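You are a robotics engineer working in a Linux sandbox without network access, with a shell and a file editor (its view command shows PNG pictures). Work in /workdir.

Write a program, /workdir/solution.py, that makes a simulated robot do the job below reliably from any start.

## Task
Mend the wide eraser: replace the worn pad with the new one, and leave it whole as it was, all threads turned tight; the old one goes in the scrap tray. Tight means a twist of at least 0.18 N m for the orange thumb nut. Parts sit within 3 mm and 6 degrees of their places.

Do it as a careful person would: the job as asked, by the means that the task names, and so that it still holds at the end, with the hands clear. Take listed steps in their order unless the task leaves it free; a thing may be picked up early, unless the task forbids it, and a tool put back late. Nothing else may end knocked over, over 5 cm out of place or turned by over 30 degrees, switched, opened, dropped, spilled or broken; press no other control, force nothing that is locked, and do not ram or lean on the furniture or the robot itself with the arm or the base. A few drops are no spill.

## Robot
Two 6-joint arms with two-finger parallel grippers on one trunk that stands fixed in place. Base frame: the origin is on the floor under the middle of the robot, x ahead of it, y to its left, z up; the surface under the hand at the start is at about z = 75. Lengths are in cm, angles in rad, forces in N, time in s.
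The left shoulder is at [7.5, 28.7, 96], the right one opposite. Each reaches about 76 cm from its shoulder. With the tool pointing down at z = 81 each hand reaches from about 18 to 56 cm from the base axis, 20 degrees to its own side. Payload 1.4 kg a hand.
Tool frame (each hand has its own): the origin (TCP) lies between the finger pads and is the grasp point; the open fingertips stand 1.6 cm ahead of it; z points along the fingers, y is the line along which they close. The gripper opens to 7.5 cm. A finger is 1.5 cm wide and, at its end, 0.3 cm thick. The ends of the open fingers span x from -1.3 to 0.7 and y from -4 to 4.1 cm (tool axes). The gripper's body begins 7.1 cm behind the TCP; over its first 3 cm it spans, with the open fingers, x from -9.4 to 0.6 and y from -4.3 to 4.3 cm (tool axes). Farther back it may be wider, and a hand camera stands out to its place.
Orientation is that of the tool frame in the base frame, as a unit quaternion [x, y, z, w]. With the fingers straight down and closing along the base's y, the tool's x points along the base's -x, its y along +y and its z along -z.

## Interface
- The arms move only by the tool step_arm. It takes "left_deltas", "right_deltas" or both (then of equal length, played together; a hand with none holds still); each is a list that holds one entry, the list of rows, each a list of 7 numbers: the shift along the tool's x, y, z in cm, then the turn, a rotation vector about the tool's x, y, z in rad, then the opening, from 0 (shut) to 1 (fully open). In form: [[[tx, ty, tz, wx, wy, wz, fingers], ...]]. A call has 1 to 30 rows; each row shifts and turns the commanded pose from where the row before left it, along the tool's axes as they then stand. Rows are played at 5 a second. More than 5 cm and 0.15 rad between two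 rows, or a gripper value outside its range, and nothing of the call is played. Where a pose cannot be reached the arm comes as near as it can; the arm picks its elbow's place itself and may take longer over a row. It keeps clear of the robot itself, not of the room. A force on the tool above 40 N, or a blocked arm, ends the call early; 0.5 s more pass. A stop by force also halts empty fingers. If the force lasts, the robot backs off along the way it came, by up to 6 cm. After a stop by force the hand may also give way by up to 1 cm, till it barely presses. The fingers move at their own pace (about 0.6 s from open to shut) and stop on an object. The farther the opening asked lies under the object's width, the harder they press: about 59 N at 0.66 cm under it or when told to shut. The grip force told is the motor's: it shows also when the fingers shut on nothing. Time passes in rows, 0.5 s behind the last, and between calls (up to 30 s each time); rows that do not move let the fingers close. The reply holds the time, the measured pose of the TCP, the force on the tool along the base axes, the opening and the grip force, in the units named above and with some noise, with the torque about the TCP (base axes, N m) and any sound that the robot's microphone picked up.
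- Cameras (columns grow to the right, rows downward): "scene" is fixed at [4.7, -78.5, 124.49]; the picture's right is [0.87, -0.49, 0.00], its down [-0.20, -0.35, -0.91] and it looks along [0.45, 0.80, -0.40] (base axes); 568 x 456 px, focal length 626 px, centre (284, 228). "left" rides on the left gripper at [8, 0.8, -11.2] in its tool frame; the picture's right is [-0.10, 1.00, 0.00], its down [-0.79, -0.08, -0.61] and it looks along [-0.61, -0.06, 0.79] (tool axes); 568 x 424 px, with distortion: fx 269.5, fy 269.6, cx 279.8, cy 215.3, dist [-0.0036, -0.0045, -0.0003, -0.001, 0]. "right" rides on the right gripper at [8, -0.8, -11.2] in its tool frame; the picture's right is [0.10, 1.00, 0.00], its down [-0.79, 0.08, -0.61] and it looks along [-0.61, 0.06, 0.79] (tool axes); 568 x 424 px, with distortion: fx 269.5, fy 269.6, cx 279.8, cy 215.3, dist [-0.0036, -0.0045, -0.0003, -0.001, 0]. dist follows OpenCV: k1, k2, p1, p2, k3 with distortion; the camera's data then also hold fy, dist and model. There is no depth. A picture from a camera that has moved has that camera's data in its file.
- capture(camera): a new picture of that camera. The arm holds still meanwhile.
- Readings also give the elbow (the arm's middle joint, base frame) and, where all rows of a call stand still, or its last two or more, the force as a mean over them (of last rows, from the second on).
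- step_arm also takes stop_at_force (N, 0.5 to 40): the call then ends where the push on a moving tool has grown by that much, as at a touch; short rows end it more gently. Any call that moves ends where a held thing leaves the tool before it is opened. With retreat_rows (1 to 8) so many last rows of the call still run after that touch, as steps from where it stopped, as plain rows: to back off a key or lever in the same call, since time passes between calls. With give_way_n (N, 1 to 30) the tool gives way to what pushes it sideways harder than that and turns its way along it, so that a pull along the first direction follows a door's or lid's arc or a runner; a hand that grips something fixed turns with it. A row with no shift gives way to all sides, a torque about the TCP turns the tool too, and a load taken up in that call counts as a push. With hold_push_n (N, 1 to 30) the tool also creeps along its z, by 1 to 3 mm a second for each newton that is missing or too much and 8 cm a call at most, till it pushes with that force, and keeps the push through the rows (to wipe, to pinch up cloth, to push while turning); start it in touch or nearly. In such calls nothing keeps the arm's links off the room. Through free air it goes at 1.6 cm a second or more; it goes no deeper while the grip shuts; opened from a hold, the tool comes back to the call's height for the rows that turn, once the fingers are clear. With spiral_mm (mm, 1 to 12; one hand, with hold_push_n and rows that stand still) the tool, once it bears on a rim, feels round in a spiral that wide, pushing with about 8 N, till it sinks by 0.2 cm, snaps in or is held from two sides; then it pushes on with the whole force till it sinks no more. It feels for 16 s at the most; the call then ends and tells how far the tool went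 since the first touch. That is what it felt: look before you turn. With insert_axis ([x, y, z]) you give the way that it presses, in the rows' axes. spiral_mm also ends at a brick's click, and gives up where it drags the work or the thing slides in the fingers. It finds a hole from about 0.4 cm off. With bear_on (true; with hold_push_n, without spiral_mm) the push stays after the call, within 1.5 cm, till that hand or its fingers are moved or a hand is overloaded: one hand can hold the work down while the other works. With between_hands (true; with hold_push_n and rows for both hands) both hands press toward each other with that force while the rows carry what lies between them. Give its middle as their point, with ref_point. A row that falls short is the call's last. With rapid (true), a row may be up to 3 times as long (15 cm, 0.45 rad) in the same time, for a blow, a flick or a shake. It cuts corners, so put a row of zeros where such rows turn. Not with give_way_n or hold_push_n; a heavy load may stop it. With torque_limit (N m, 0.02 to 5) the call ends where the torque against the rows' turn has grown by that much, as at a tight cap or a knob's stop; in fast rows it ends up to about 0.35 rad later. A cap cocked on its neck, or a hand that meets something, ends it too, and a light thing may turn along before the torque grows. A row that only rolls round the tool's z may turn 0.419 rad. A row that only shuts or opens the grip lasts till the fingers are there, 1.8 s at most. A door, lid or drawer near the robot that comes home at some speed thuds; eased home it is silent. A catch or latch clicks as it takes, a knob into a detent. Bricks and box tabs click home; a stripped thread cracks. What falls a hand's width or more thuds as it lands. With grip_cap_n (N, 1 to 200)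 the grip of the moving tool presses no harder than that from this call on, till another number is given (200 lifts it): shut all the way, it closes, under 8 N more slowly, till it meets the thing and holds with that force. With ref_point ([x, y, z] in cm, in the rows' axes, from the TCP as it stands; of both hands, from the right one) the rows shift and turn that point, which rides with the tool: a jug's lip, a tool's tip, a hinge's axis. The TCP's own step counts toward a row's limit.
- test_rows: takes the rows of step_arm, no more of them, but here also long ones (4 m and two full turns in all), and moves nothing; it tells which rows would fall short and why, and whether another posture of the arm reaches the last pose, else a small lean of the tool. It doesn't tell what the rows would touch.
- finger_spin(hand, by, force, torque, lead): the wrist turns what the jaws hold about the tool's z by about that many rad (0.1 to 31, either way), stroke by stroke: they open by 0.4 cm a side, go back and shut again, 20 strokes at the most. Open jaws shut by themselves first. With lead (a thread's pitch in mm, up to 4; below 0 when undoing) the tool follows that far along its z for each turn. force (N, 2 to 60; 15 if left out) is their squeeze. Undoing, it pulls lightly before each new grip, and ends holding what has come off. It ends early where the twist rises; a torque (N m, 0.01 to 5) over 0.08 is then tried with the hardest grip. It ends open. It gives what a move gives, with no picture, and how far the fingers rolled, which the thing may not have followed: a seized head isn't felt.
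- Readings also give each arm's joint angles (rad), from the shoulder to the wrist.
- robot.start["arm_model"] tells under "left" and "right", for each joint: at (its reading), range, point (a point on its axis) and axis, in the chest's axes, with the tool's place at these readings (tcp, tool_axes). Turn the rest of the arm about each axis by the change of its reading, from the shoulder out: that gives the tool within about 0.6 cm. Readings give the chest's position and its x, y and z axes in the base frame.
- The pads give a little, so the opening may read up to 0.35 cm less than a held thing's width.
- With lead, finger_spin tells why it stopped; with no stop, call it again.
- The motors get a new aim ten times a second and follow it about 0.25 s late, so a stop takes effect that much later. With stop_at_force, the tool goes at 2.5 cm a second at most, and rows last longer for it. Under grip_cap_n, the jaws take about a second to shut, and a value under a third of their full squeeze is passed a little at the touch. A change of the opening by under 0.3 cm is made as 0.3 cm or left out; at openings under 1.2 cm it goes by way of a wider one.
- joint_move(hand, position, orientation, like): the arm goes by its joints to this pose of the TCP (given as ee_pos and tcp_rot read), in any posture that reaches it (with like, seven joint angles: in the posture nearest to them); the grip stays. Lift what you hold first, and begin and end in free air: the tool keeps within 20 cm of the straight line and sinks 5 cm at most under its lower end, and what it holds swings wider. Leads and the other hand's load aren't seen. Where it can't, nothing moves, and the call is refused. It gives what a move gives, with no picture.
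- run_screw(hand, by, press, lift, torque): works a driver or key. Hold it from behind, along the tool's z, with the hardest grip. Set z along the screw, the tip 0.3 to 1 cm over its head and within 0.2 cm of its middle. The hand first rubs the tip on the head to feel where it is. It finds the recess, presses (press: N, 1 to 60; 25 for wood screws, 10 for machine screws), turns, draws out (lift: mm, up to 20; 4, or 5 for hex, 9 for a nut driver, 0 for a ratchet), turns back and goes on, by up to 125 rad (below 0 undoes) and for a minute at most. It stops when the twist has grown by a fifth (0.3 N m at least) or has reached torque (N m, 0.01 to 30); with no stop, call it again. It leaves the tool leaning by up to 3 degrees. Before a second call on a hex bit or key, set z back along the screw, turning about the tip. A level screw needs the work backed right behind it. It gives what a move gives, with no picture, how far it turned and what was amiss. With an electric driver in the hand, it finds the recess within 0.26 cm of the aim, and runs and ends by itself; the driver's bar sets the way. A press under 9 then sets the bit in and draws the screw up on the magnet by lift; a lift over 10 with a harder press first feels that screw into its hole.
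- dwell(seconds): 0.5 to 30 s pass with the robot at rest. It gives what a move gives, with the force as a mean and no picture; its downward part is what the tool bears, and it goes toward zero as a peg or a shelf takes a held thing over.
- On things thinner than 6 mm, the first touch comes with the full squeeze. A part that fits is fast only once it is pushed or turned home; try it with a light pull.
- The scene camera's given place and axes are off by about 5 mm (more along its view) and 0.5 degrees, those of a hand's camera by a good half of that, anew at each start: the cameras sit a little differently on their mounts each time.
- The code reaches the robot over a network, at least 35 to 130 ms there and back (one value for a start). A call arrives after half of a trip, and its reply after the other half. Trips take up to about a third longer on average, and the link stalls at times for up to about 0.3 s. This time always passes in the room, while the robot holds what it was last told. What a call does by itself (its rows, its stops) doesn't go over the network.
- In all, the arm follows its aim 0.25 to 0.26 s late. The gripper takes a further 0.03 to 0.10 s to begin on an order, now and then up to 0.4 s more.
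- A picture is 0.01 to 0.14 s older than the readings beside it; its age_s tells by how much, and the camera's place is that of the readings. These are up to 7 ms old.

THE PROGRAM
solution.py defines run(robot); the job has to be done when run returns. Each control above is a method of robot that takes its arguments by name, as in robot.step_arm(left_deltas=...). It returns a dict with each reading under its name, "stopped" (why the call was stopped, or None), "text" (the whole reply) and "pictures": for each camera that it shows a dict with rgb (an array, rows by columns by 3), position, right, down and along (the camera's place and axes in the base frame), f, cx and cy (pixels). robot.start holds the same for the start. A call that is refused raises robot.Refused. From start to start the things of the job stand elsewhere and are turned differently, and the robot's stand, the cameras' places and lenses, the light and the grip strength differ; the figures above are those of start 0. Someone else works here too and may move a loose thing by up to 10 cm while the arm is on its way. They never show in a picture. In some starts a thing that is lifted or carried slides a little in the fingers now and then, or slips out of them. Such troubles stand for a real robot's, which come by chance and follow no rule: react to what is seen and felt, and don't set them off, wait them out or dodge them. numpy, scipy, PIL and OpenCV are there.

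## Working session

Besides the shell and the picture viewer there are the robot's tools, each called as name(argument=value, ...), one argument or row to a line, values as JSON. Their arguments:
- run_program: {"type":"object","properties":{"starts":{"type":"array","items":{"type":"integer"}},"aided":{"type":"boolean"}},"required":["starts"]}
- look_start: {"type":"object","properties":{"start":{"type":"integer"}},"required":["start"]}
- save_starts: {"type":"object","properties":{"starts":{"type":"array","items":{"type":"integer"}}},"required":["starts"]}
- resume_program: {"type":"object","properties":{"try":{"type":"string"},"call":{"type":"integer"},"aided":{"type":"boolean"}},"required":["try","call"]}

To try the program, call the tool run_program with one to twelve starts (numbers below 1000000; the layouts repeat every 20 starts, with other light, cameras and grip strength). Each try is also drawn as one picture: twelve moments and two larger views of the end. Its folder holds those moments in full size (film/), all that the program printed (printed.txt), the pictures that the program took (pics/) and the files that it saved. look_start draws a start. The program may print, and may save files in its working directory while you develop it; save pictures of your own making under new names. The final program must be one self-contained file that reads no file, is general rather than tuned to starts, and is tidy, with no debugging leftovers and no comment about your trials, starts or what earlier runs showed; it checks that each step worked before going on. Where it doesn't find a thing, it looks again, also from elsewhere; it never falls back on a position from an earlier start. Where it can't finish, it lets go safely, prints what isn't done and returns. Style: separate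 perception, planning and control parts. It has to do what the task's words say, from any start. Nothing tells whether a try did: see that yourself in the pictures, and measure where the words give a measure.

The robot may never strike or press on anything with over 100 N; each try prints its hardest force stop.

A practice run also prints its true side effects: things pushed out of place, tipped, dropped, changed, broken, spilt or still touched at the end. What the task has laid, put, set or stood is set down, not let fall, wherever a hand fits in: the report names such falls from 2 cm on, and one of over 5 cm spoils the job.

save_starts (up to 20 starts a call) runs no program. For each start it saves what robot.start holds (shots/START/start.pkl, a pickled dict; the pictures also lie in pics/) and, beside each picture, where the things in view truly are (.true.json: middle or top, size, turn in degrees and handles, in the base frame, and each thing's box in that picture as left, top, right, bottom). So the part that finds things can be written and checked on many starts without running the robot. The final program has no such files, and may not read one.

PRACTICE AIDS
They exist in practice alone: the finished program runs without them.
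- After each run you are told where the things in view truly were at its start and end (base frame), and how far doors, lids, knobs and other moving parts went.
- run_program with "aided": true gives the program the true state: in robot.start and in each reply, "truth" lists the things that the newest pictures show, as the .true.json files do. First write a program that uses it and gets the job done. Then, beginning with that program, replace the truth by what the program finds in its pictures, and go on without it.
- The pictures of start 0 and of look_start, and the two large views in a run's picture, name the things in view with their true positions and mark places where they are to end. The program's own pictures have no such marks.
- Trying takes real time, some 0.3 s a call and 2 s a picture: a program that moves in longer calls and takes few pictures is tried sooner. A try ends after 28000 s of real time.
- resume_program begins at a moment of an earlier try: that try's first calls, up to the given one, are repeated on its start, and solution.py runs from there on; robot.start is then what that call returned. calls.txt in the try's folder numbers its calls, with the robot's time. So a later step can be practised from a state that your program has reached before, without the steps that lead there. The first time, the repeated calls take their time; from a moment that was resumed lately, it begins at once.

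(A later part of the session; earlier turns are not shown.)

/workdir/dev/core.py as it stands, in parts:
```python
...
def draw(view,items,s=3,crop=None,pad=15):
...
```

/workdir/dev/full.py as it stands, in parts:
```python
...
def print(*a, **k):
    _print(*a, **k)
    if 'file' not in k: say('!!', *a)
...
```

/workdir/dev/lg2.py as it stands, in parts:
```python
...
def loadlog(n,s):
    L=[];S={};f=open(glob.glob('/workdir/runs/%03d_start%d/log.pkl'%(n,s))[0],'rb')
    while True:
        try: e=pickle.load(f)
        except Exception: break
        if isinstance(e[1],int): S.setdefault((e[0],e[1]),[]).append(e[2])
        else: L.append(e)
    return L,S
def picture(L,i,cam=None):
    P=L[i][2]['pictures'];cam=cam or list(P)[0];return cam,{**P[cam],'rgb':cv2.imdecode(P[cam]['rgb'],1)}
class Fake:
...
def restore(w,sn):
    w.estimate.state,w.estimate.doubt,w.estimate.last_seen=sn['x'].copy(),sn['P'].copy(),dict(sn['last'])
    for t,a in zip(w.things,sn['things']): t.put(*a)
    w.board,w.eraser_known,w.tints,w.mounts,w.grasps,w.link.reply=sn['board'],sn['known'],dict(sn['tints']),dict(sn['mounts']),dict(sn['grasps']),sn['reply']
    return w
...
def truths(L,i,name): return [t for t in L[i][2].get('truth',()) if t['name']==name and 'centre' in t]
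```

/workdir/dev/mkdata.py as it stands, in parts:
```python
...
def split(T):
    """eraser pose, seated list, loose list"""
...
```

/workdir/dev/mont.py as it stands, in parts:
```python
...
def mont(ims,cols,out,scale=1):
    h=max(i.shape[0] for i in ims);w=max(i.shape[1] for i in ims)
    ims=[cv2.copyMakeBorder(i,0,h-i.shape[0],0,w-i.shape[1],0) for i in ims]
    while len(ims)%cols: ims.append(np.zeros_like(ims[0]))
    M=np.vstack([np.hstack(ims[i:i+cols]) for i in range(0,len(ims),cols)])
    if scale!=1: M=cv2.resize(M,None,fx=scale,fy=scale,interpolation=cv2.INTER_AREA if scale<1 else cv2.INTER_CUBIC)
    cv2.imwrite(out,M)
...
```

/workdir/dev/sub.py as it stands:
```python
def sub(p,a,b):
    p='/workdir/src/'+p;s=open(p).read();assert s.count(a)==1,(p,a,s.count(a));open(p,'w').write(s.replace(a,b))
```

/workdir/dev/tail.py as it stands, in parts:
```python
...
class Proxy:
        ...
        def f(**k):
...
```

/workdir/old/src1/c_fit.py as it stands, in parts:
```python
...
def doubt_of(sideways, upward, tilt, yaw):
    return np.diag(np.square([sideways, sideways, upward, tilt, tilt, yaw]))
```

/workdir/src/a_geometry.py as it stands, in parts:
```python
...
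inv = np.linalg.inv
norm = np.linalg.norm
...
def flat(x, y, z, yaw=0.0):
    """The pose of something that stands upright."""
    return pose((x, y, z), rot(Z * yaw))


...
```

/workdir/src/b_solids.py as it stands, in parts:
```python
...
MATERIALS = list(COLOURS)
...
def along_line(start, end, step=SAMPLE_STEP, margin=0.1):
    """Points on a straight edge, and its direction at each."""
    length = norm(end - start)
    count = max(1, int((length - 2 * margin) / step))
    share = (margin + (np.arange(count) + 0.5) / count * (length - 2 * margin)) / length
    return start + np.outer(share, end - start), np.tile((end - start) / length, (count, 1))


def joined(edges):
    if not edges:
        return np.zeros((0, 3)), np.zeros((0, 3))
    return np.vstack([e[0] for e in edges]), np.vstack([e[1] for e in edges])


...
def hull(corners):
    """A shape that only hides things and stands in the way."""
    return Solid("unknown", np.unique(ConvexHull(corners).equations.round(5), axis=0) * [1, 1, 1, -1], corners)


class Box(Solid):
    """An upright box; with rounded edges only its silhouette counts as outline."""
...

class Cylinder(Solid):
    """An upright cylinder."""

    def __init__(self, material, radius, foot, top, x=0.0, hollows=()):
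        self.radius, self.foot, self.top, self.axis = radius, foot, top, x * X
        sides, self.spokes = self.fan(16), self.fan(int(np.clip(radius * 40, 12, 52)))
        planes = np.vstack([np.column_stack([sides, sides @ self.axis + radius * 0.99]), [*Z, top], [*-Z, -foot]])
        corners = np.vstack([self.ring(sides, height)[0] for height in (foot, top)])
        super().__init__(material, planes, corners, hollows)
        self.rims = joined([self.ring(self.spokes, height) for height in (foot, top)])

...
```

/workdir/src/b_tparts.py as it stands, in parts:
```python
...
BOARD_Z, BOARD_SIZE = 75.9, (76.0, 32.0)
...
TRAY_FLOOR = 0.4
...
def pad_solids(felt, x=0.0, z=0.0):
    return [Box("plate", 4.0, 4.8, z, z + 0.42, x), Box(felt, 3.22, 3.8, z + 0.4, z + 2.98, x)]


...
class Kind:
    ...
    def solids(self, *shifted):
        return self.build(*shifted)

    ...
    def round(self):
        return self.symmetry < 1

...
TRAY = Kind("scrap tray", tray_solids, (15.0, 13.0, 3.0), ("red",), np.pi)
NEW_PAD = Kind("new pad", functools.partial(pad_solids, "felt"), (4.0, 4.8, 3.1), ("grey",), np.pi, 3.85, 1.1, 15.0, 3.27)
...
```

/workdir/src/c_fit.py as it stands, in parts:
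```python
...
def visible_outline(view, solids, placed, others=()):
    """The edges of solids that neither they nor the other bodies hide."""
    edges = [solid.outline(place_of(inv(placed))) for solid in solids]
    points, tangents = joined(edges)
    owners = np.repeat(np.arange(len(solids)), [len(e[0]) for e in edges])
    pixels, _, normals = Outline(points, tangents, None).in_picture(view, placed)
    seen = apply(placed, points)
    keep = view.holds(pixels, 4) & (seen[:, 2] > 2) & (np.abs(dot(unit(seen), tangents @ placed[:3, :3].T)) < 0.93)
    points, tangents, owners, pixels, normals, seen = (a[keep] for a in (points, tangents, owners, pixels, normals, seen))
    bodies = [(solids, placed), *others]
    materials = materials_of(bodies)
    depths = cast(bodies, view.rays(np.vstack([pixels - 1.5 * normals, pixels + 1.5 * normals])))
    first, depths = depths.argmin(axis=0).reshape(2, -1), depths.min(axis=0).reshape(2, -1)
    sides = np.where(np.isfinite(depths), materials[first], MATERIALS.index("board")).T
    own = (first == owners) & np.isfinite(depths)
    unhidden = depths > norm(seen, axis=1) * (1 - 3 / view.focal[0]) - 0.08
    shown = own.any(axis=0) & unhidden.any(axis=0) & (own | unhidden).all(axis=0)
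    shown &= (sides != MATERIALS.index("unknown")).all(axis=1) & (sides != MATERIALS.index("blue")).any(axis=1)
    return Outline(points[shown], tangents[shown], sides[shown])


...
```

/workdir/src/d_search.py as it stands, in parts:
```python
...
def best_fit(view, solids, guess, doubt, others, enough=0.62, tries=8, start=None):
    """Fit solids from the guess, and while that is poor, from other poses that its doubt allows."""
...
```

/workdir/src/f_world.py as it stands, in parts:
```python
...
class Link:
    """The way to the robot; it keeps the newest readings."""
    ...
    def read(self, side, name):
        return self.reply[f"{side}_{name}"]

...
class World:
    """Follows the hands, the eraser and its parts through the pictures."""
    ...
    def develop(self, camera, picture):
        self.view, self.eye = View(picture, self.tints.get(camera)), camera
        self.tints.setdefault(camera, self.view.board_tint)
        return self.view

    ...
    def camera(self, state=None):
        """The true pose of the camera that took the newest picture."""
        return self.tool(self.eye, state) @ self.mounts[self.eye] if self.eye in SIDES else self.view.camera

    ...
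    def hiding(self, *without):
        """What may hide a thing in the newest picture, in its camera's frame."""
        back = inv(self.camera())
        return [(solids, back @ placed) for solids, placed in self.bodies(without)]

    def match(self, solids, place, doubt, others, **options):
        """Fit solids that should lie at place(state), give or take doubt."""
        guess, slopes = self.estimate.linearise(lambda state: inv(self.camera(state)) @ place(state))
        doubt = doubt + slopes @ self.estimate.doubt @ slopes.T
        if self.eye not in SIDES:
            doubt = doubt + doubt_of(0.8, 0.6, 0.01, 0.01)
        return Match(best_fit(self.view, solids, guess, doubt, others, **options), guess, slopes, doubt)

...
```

View /workdir/v/a.png

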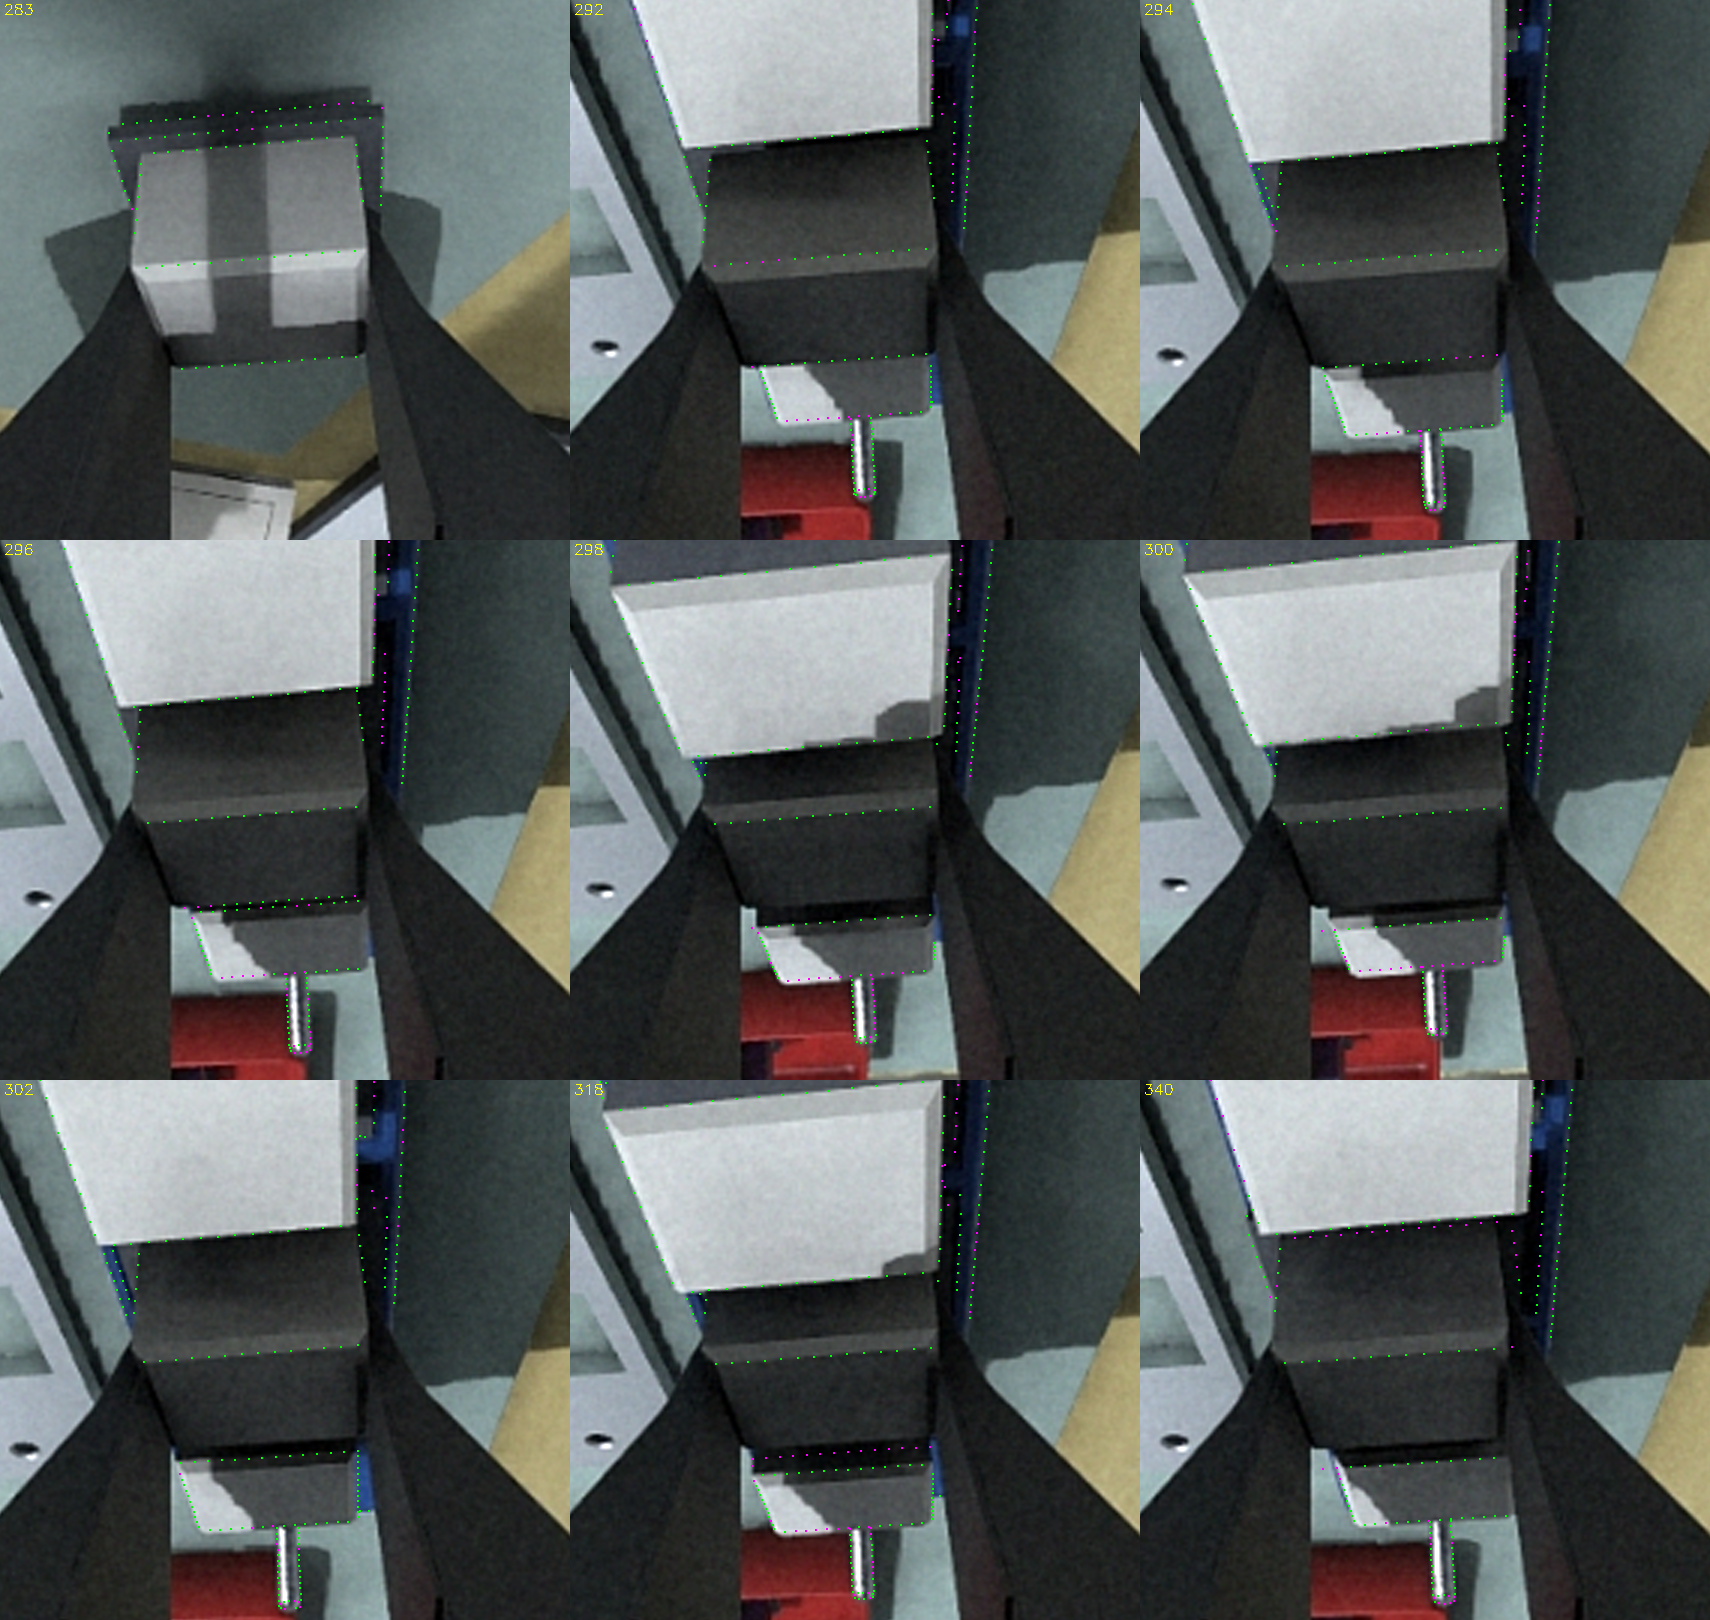

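```bash
cd /workdir/dev; cat > tv.py <<'E'
from lg2 import *
ims=[]
for s,idx in ((0,(254,257,260)),(1,None),(9,None)):
    L,S=loadlog(16,s);w=World(Link(Fake(L)))
    if idx is None:
        import re
        txt=open('/workdir/runs/016_start%d/log.txt'%s).read().split('\n');idx=[];last=None
        for l in txt:
            m=re.match(r'  #(\d+) t\d+ look',l)
            if m: last=int(m[1])
            if 'follow scrap tray False' in l: idx.append(last)
        print(s,idx);idx=idx[:3]
    for i in idx:
        restore(w,S[('after',i)][0]);cam,P=picture(L,i);w.develop(cam,P)
        t=truths(L,i,'scrap tray')
        if not t: continue
        t=t[0];pl=inv(w.camera())@flat(*t['centre'][:2],BOARD_Z,np.radians(t['yaw']))
        ims.append(lab(draw(w.view,[(visible_outline(w.view,TRAY.solids(),pl,w.hiding(w.tray)),pl)],1),str(i)))
print(t)
mont(ims,3,'/workdir/v/a.png')
E
./py tv.py
```

```text
1 [1, 291, 298, 301, 304, 308, 311, 314, 321, 328, 331, 334, 338, 341, 344, 351, 358, 361, 364, 368, 371, 374, 381, 384, 387, 391, 394, 397]
9 [1, 299, 302, 309, 312, 319, 322, 329, 332, 339, 342, 349, 352, 359, 362]
{'name': 'scrap tray', 'centre': [45.8, -34.3, 77.4], 'size': [15.0, 13.0, 3.0], 'yaw': -98.0, 'tilt': 0, 'foot_top_z': [75.9, 78.9]}
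```

View /workdir/v/a.png

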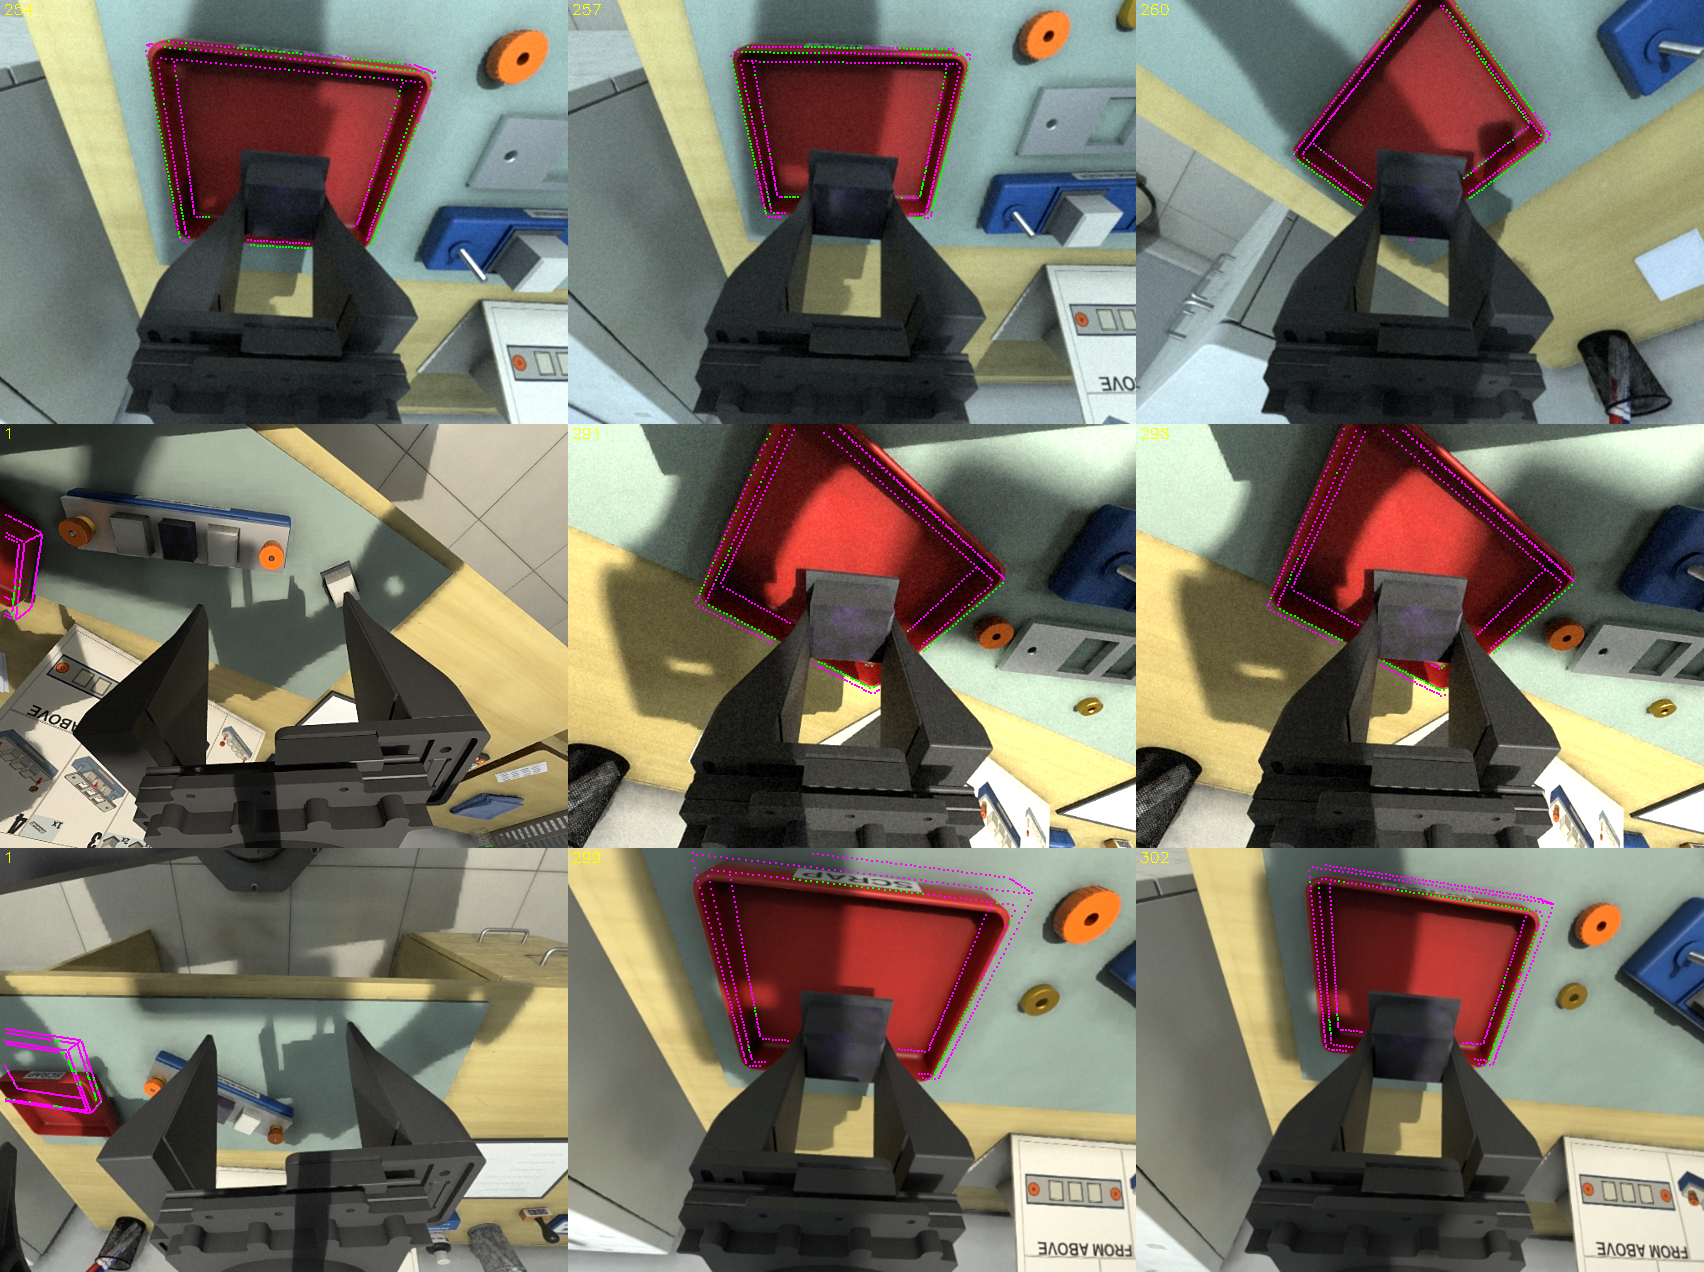

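```bash
cd /workdir/dev; cat > e1.py <<'E'
from sub import sub
sub('b_solids.py','''class Cylinder(Solid):
    """An upright cylinder."""
''','''class Bevel(Solid):
    """The top of a box, where it narrows toward its upper face."""

    def __init__(self, material, length, width, foot, top, inset, x=0.0):
        signs = np.array([(1, 1, 0), (-1, 1, 0), (-1, -1, 0), (1, -1, 0)])
        lower, upper = (signs * [length / 2 - by, width / 2 - by, 0] + [x, 0, z] for by, z in ((0, foot), (inset, top)))
        shape = hull(np.vstack([lower, upper]))
        super().__init__(material, shape.planes, shape.corners)
        self.rim = joined([along_line(a, b) for a, b in zip(upper, np.roll(upper, 1, axis=0))])

    def outline(self, eye):
        return self.rim


class Cylinder(Solid):
    """An upright cylinder."""
''')
sub('c_fit.py','''    shown &= (sides != MATERIALS.index("unknown")).all(axis=1) & (sides != MATERIALS.index("blue")).any(axis=1)
''','''    shown &= (sides != MATERIALS.index("unknown")).all(axis=1)
    shown &= ~np.isin(sides, [MATERIALS.index(name) for name in ("blue", "red")]).all(axis=1)
''')
E
./py e1.py
cat > bev.py <<'E'
from lg2 import *
import re
from scipy.optimize import minimize
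data=[]
for n,s in ((16,0),(16,3),(16,9),(16,1),(16,14)):
    L,S=loadlog(n,s);w=World(Link(Fake(L)));last=None;k=0
    for l in open('/workdir/runs/%03d_start%d/log.txt'%(n,s)):
        m=re.match(r'  #(\d+) t\d+ look',l)
        if m: last=int(m[1])
        if 'follow new pad True' in l and k<6 and last>3:
            k+=1;restore(w,S[('after',last)][0]);cam,P=picture(L,last);v=w.develop(cam,P)
            if w.new_pad.holder!='board': continue
            data.append((v,inv(w.camera())@w.new_pad.placed,w.hiding(w.new_pad)))
print(len(data))
def model(p):
    l,wd,h0,h1,b,pl,pw,ph=p
    return [Box('plate',pl,pw,0,ph),Box('felt',l,wd,.4,h0),Bevel('felt',l,wd,h0,h1,b)]
def score(p,D=doubt_of(.4,.3,.01,.05)):
    so=model(p);return np.mean([best_fit(v,so,g,D,o,tries=0).score for v,g,o in data])
p=np.array([3.22,3.8,2.85,3.1,.25,4,4.8,.42])
print(np.mean([best_fit(v,NEW_PAD.solids(),g,doubt_of(.4,.3,.01,.05),o,tries=0).score for v,g,o in data]),score(p))
for it in range(2):
  for k in range(8):
    ds=np.array([-.12,-.06,0,.06,.12])*(1 if it==0 else .6);sc=[score(p+d*np.eye(8)[k]) for d in ds]
    c=np.polyfit(ds,sc,2);d=np.clip(-c[1]/2/c[0],ds[0],ds[-1]) if c[0]<0 else ds[np.argmax(sc)];p[k]+=d;print(k,np.array(sc).round(3).tolist(),p.round(3).tolist())
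E
time ./py bev.py
```

```text
11
0.7599547272744561 0.6634879551038106
0 [0.625, 0.651, 0.663, 0.659, 0.646] [3.242, 3.8, 2.85, 3.1, 0.25, 4.0, 4.8, 0.42]
1 [0.625, 0.649, 0.665, 0.666, 0.656] [3.242, 3.84, 2.85, 3.1, 0.25, 4.0, 4.8, 0.42]
2 [0.64, 0.652, 0.666, 0.664, 0.657] [3.242, 3.84, 2.885, 3.1, 0.25, 4.0, 4.8, 0.42]
3 [0.621, 0.651, 0.662, 0.666, 0.654] [3.242, 3.84, 2.885, 3.137, 0.25, 4.0, 4.8, 0.42]
4 [0.677, 0.686, 0.669, 0.629, 0.601] [3.242, 3.84, 2.885, 3.137, 0.162, 4.0, 4.8, 0.42]
5 [0.666, 0.678, 0.684, 0.682, 0.675] [3.242, 3.84, 2.885, 3.137, 0.162, 4.021, 4.8, 0.42]
6 [0.645, 0.667, 0.683, 0.693, 0.687] [3.242, 3.84, 2.885, 3.137, 0.162, 4.021, 4.873, 0.42]
7 [0.694, 0.701, 0.694, 0.682, 0.659] [3.242, 3.84, 2.885, 3.137, 0.162, 4.021, 4.873, 0.361]
0 [0.699, 0.703, 0.702, 0.692, 0.682] [3.211, 3.84, 2.885, 3.137, 0.162, 4.021, 4.873, 0.361]
1 [0.684, 0.698, 0.703, 0.704, 0.702] [3.211, 3.869, 2.885, 3.137, 0.162, 4.021, 4.873, 0.361]
2 [0.691, 0.7, 0.705, 0.703, 0.699] [3.211, 3.869, 2.898, 3.137, 0.162, 4.021, 4.873, 0.361]
3 [0.696, 0.703, 0.704, 0.7, 0.688] [3.211, 3.869, 2.898, 3.126, 0.162, 4.021, 4.873, 0.361]
4 [0.713, 0.7, 0.704, 0.701, 0.689] [3.211, 3.869, 2.898, 3.126, 0.09, 4.021, 4.873, 0.361]
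5 [0.711, 0.713, 0.713, 0.71, 0.704] [3.211, 3.869, 2.898, 3.126, 0.09, 3.995, 4.873, 0.361]
6 [0.707, 0.711, 0.713, 0.708, 0.698] [3.211, 3.869, 2.898, 3.126, 0.09, 3.995, 4.859, 0.361]
7 [0.707, 0.713, 0.712, 0.712, 0.704] [3.211, 3.869, 2.898, 3.126, 0.09, 3.995, 4.859, 0.355]
real	0m16.688s
user	0m16.386s
sys	0m0.272s
```

```bash
cd /workdir/dev; cat > bev2.py <<'E'
exec(open('bev.py').read().split('p=np.array')[0])
p=np.array(eval(sys.argv[1]));ims=[]
for v,g,o in data[:12]:
    so=model(p);f=best_fit(v,so,g,doubt_of(.4,.3,.01,.05),o,tries=0)
    im=draw(v,[(visible_outline(v,so,f.placed,o),f.placed)],6,'auto',6);ims.append(lab(im,'%.2f'%f.score))
ims=sorted(ims,key=lambda i:-i.shape[1])[:6]
mont(ims,3,'/workdir/v/a.png')
E
./py bev2.py "[3.24,3.84,2.88,3.12,.2,4,4.85,.38]"
```

```text
11
```

View /workdir/v/a.png

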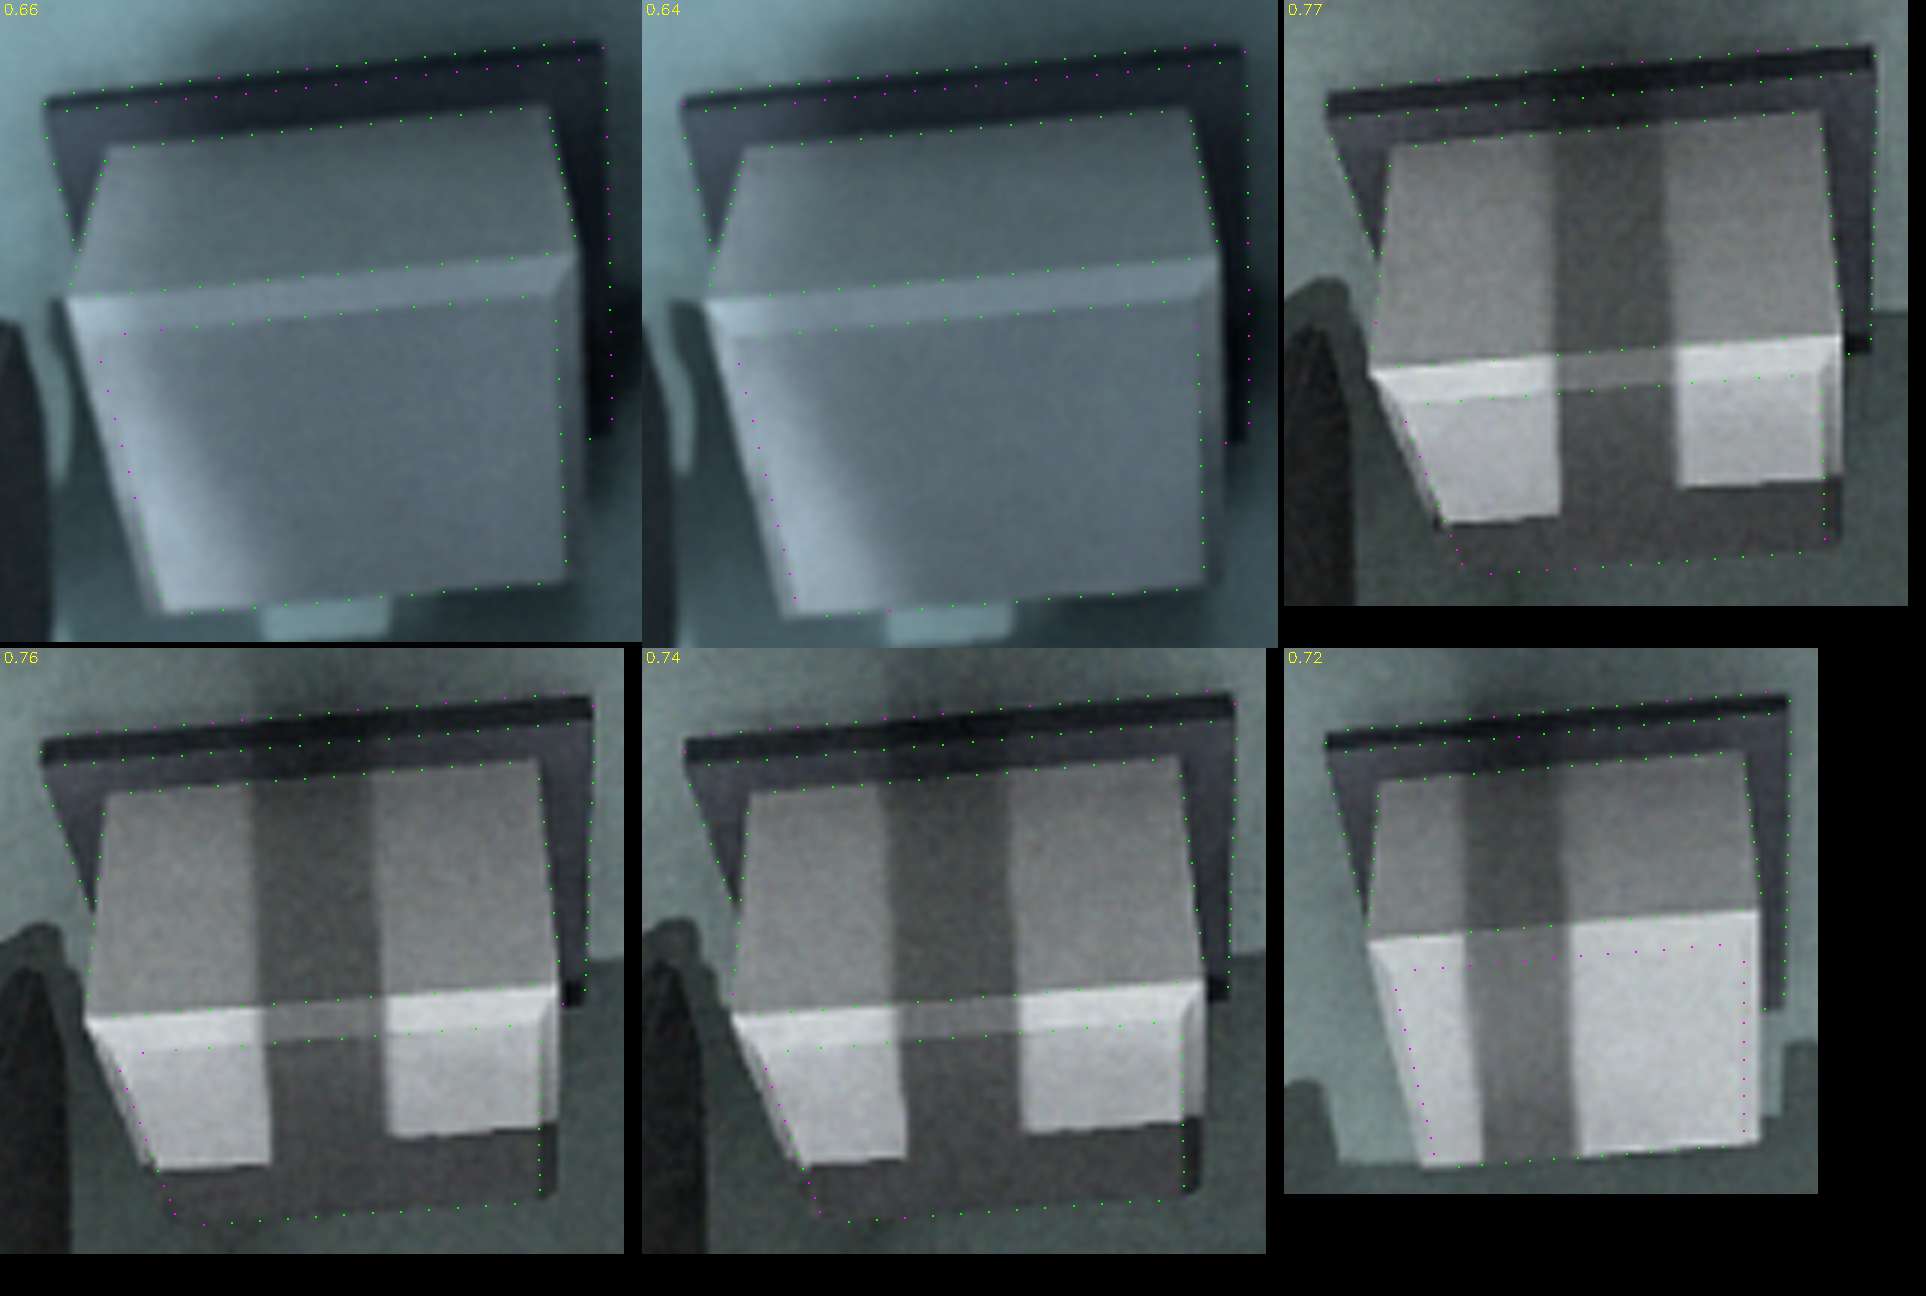

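```bash
cd /workdir/dev; cat > e2.py <<'E'
from sub import sub
s=open('/workdir/src/b_solids.py').read()
a=s.index('class Bevel(Solid)');b=s.index('class Cylinder(Solid)')
s=s[:a]+'''class Bevelled(Solid):
    """An upright box whose upper edges are cut off."""

    def __init__(self, material, length, width, foot, top, bevel, x=0.0):
        signs = np.array([(1, 1, 0), (-1, 1, 0), (-1, -1, 0), (1, -1, 0)])
        corners = np.vstack([signs * [length / 2 - inset, width / 2 - inset, 0] + [x, 0, z]
                             for inset, z in ((0, foot), (0, top - bevel), (bevel, top))])
        super().__init__(material, hull(corners).planes, corners)
        on_face = np.abs(corners @ self.planes[:, :3].T - self.planes[:, 3]) < 1e-3
        self.edges = [(on_face[i] & on_face[j], along_line(corners[i], corners[j]))
                      for i, j in itertools.combinations(range(len(corners)), 2)
                      if (on_face[i] & on_face[j]).sum() > 1 and norm(corners[i] - corners[j]) > 1]

    def outline(self, eye):
        facing_eye = self.planes[:, :3] @ eye > self.planes[:, 3]
        return joined([edge for faces, edge in self.edges if facing_eye[faces].any()])


'''+s[b:]
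open('/workdir/src/b_solids.py','w').write(s)
E
./py e2.py
cat > bev.py <<'E'
from lg2 import *
import re
data=[]
for n,s in ((16,0),(16,3),(16,9),(16,1),(16,14)):
    L,S=loadlog(n,s);w=World(Link(Fake(L)));last=None;k=0
    for l in open('/workdir/runs/%03d_start%d/log.txt'%(n,s)):
        m=re.match(r'  #(\d+) t\d+ look',l)
        if m: last=int(m[1])
        for name,th in (('new pad',w.new_pad),('worn pad',w.worn_pad)):
          if 'follow %s True'%name in l and k<8 and last>3:
            k+=1;restore(w,S[('after',last)][0]);cam,P=picture(L,last);v=w.develop(cam,P)
            if th.holder!='board': continue
            data.append((v,inv(w.camera())@th.placed,w.hiding(th)))
print(len(data))
def model(p):
    l,wd,h,b,pl,pw,ph=p
    return [Box('plate',pl,pw,0,ph),Bevelled('felt',l,wd,.4,h,b)]
def score(p,D=doubt_of(.4,.3,.01,.05)):
    so=model(p);return np.mean([best_fit(v,so,g,D,o,tries=0).score for v,g,o in data])
p=np.array([3.22,3.8,3.1,.2,4,4.8,.4])
print(np.mean([best_fit(v,NEW_PAD.solids(),g,doubt_of(.4,.3,.01,.05),o,tries=0).score for v,g,o in data]),score(p))
for it in range(2):
  for k in range(7):
    ds=np.array([-.08,-.04,0,.04,.08])*(1 if it==0 else .6);sc=[score(p+d*np.eye(7)[k]) for d in ds]
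    c=np.polyfit(ds,sc,2);d=np.clip(-c[1]/2/c[0],ds[0],ds[-1]) if c[0]<0 else ds[np.argmax(sc)];p[k]+=d;print(k,np.array(sc).round(3).tolist(),p.round(3).tolist())
E
time ./py bev.py
```

```text
14
0.7591376082331125 0.7341463180044394
0 [0.725, 0.731, 0.734, 0.729, 0.719] [3.21, 3.8, 3.1, 0.2, 4.0, 4.8, 0.4]
1 [0.709, 0.727, 0.735, 0.734, 0.723] [3.21, 3.814, 3.1, 0.2, 4.0, 4.8, 0.4]
2 [0.729, 0.734, 0.736, 0.731, 0.724] [3.21, 3.814, 3.087, 0.2, 4.0, 4.8, 0.4]
3 [0.721, 0.732, 0.736, 0.723, 0.704] [3.21, 3.814, 3.087, 0.185, 4.0, 4.8, 0.4]
4 [0.732, 0.736, 0.737, 0.734, 0.73] [3.21, 3.814, 3.087, 0.185, 3.989, 4.8, 0.4]
5 [0.721, 0.731, 0.737, 0.737, 0.73] [3.21, 3.814, 3.087, 0.185, 3.989, 4.816, 0.4]
6 [0.74, 0.74, 0.738, 0.731, 0.726] [3.21, 3.814, 3.087, 0.185, 3.989, 4.816, 0.32]
0 [0.733, 0.736, 0.74, 0.739, 0.736] [3.219, 3.814, 3.087, 0.185, 3.989, 4.816, 0.32]
1 [0.733, 0.738, 0.74, 0.737, 0.733] [3.219, 3.813, 3.087, 0.185, 3.989, 4.816, 0.32]
2 [0.742, 0.742, 0.74, 0.735, 0.731] [3.219, 3.813, 3.043, 0.185, 3.989, 4.816, 0.32]
3 [0.732, 0.738, 0.742, 0.739, 0.731] [3.219, 3.813, 3.043, 0.183, 3.989, 4.816, 0.32]
4 [0.737, 0.741, 0.742, 0.742, 0.741] [3.219, 3.813, 3.043, 0.183, 4.001, 4.816, 0.32]
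5 [0.736, 0.739, 0.742, 0.742, 0.74] [3.219, 3.813, 3.043, 0.183, 4.001, 4.831, 0.32]
6 [0.736, 0.74, 0.743, 0.741, 0.74] [3.219, 3.813, 3.043, 0.183, 4.001, 4.831, 0.33]
real	0m20.322s
user	0m20.144s
sys	0m0.172s
```

```bash
cd /workdir/dev; cat > e3.py <<'E'
from sub import sub
sub('b_tparts.py','''[Box("plate", 4.0, 4.8, z, z + 0.42, x), Box(felt, 3.22, 3.8, z + 0.4, z + 2.98, x)]''','''[Box("plate", 4.0, 4.82, z, z + 0.41, x), Bevelled(felt, 3.22, 3.82, z + 0.4, z + 3.1, 0.19, x)]''')
E
./py e3.py
cat > tr.py <<'E'
from lg2 import *
import re
data=[]
for n,s in ((16,0),(16,3),(16,9),(16,1)):
    L,S=loadlog(n,s);w=World(Link(Fake(L)));last=None;k=0
    for l in open('/workdir/runs/%03d_start%d/log.txt'%(n,s)):
        m=re.match(r'  #(\d+) t\d+ look',l)
        if m: last=int(m[1])
        if 'follow scrap tray' in l and k<6 and last>3:
            k+=1;restore(w,S[('after',last)][0]);cam,P=picture(L,last);v=w.develop(cam,P)
            t=truths(L,last,'scrap tray')
            if t: t=t[0];data.append((v,inv(w.camera())@flat(*t['centre'][:2],BOARD_Z,np.radians(t['yaw'])),w.hiding(w.tray)))
print(len(data))
def model(p):
    l,wd,f,h,r=p
    return [Box('red',l,wd,f,h,rounding=r,hollows=[Box("red", 14.0, 12.0, TRAY_FLOOR, h)])]
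D=doubt_of(.6,.3,.015,.05)
def scores(p):
    so=model(p);return np.array([best_fit(v,so,g,D,o,tries=1).score for v,g,o in data])
p=np.array([15,13,0,3,.2])
print(scores([15,13,0,3,0]),scores(p))
for it in range(2):
  for k in range(5):
    ds=np.array([-.16,-.08,0,.08,.16])*(1 if it==0 else .6);sc=[scores(p+d*np.eye(5)[k]).mean() for d in ds]
    c=np.polyfit(ds,sc,2);d=np.clip(-c[1]/2/c[0],ds[0],ds[-1]) if c[0]<0 else ds[np.argmax(sc)];p[k]+=d;print(k,np.array(sc).round(3).tolist(),p.round(3).tolist())
print(scores(p));ims=[]
for v,g,o in data[::2]:
    so=model(p);f=best_fit(v,so,g,D,o,tries=1);ims.append(lab(draw(v,[(visible_outline(v,so,f.placed,o),f.placed)],1.5,'auto',6),'%.2f/%d'%(f.score,f.support)))
mont(ims,4,'/workdir/v/a.png')
E
time ./py tr.py
```

```text
20
[0.81 0.93 0.73 0.74 0.92 0.71 0.92 0.84 0.88 0.69 0.79 0.92 0.69 0.79 0.85 0.81 0.87 0.81 0.86 0.87] [0.85 0.95 0.79 0.78 0.94 0.74 0.96 0.86 0.94 0.67 0.82 0.95 0.7  0.82 0.87 0.83 0.9  0.83 0.89 0.9 ]
0 [0.825, 0.838, 0.85, 0.859, 0.861] [15.16, 13.0, 0.0, 3.0, 0.2]
1 [0.84, 0.856, 0.861, 0.859, 0.847] [15.16, 13.014, 0.0, 3.0, 0.2]
2 [0.86, 0.86, 0.857, 0.861, 0.863] [15.16, 13.014, 0.16, 3.0, 0.2]
3 [0.863, 0.862, 0.863, 0.861, 0.857] [15.16, 13.014, 0.16, 2.904, 0.2]
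4 [0.844, 0.854, 0.863, 0.873, 0.879] [15.16, 13.014, 0.16, 2.904, 0.36]
0 [0.874, 0.878, 0.879, 0.877, 0.874] [15.158, 13.014, 0.16, 2.904, 0.36]
1 [0.873, 0.877, 0.879, 0.877, 0.871] [15.158, 13.011, 0.16, 2.904, 0.36]
2 [0.878, 0.879, 0.879, 0.88, 0.881] [15.158, 13.011, 0.256, 2.904, 0.36]
3 [0.882, 0.881, 0.881, 0.879, 0.879] [15.158, 13.011, 0.256, 2.808, 0.36]
4 [0.872, 0.877, 0.882, 0.885, 0.89] [15.158, 13.011, 0.256, 2.808, 0.456]
[0.92 0.96 0.85 0.83 0.97 0.85 0.96 0.88 0.96 0.78 0.87 0.97 0.79 0.85 0.9  0.86 0.91 0.86 0.9  0.91]
real	0m22.792s
user	0m22.566s
sys	0m0.208s
```

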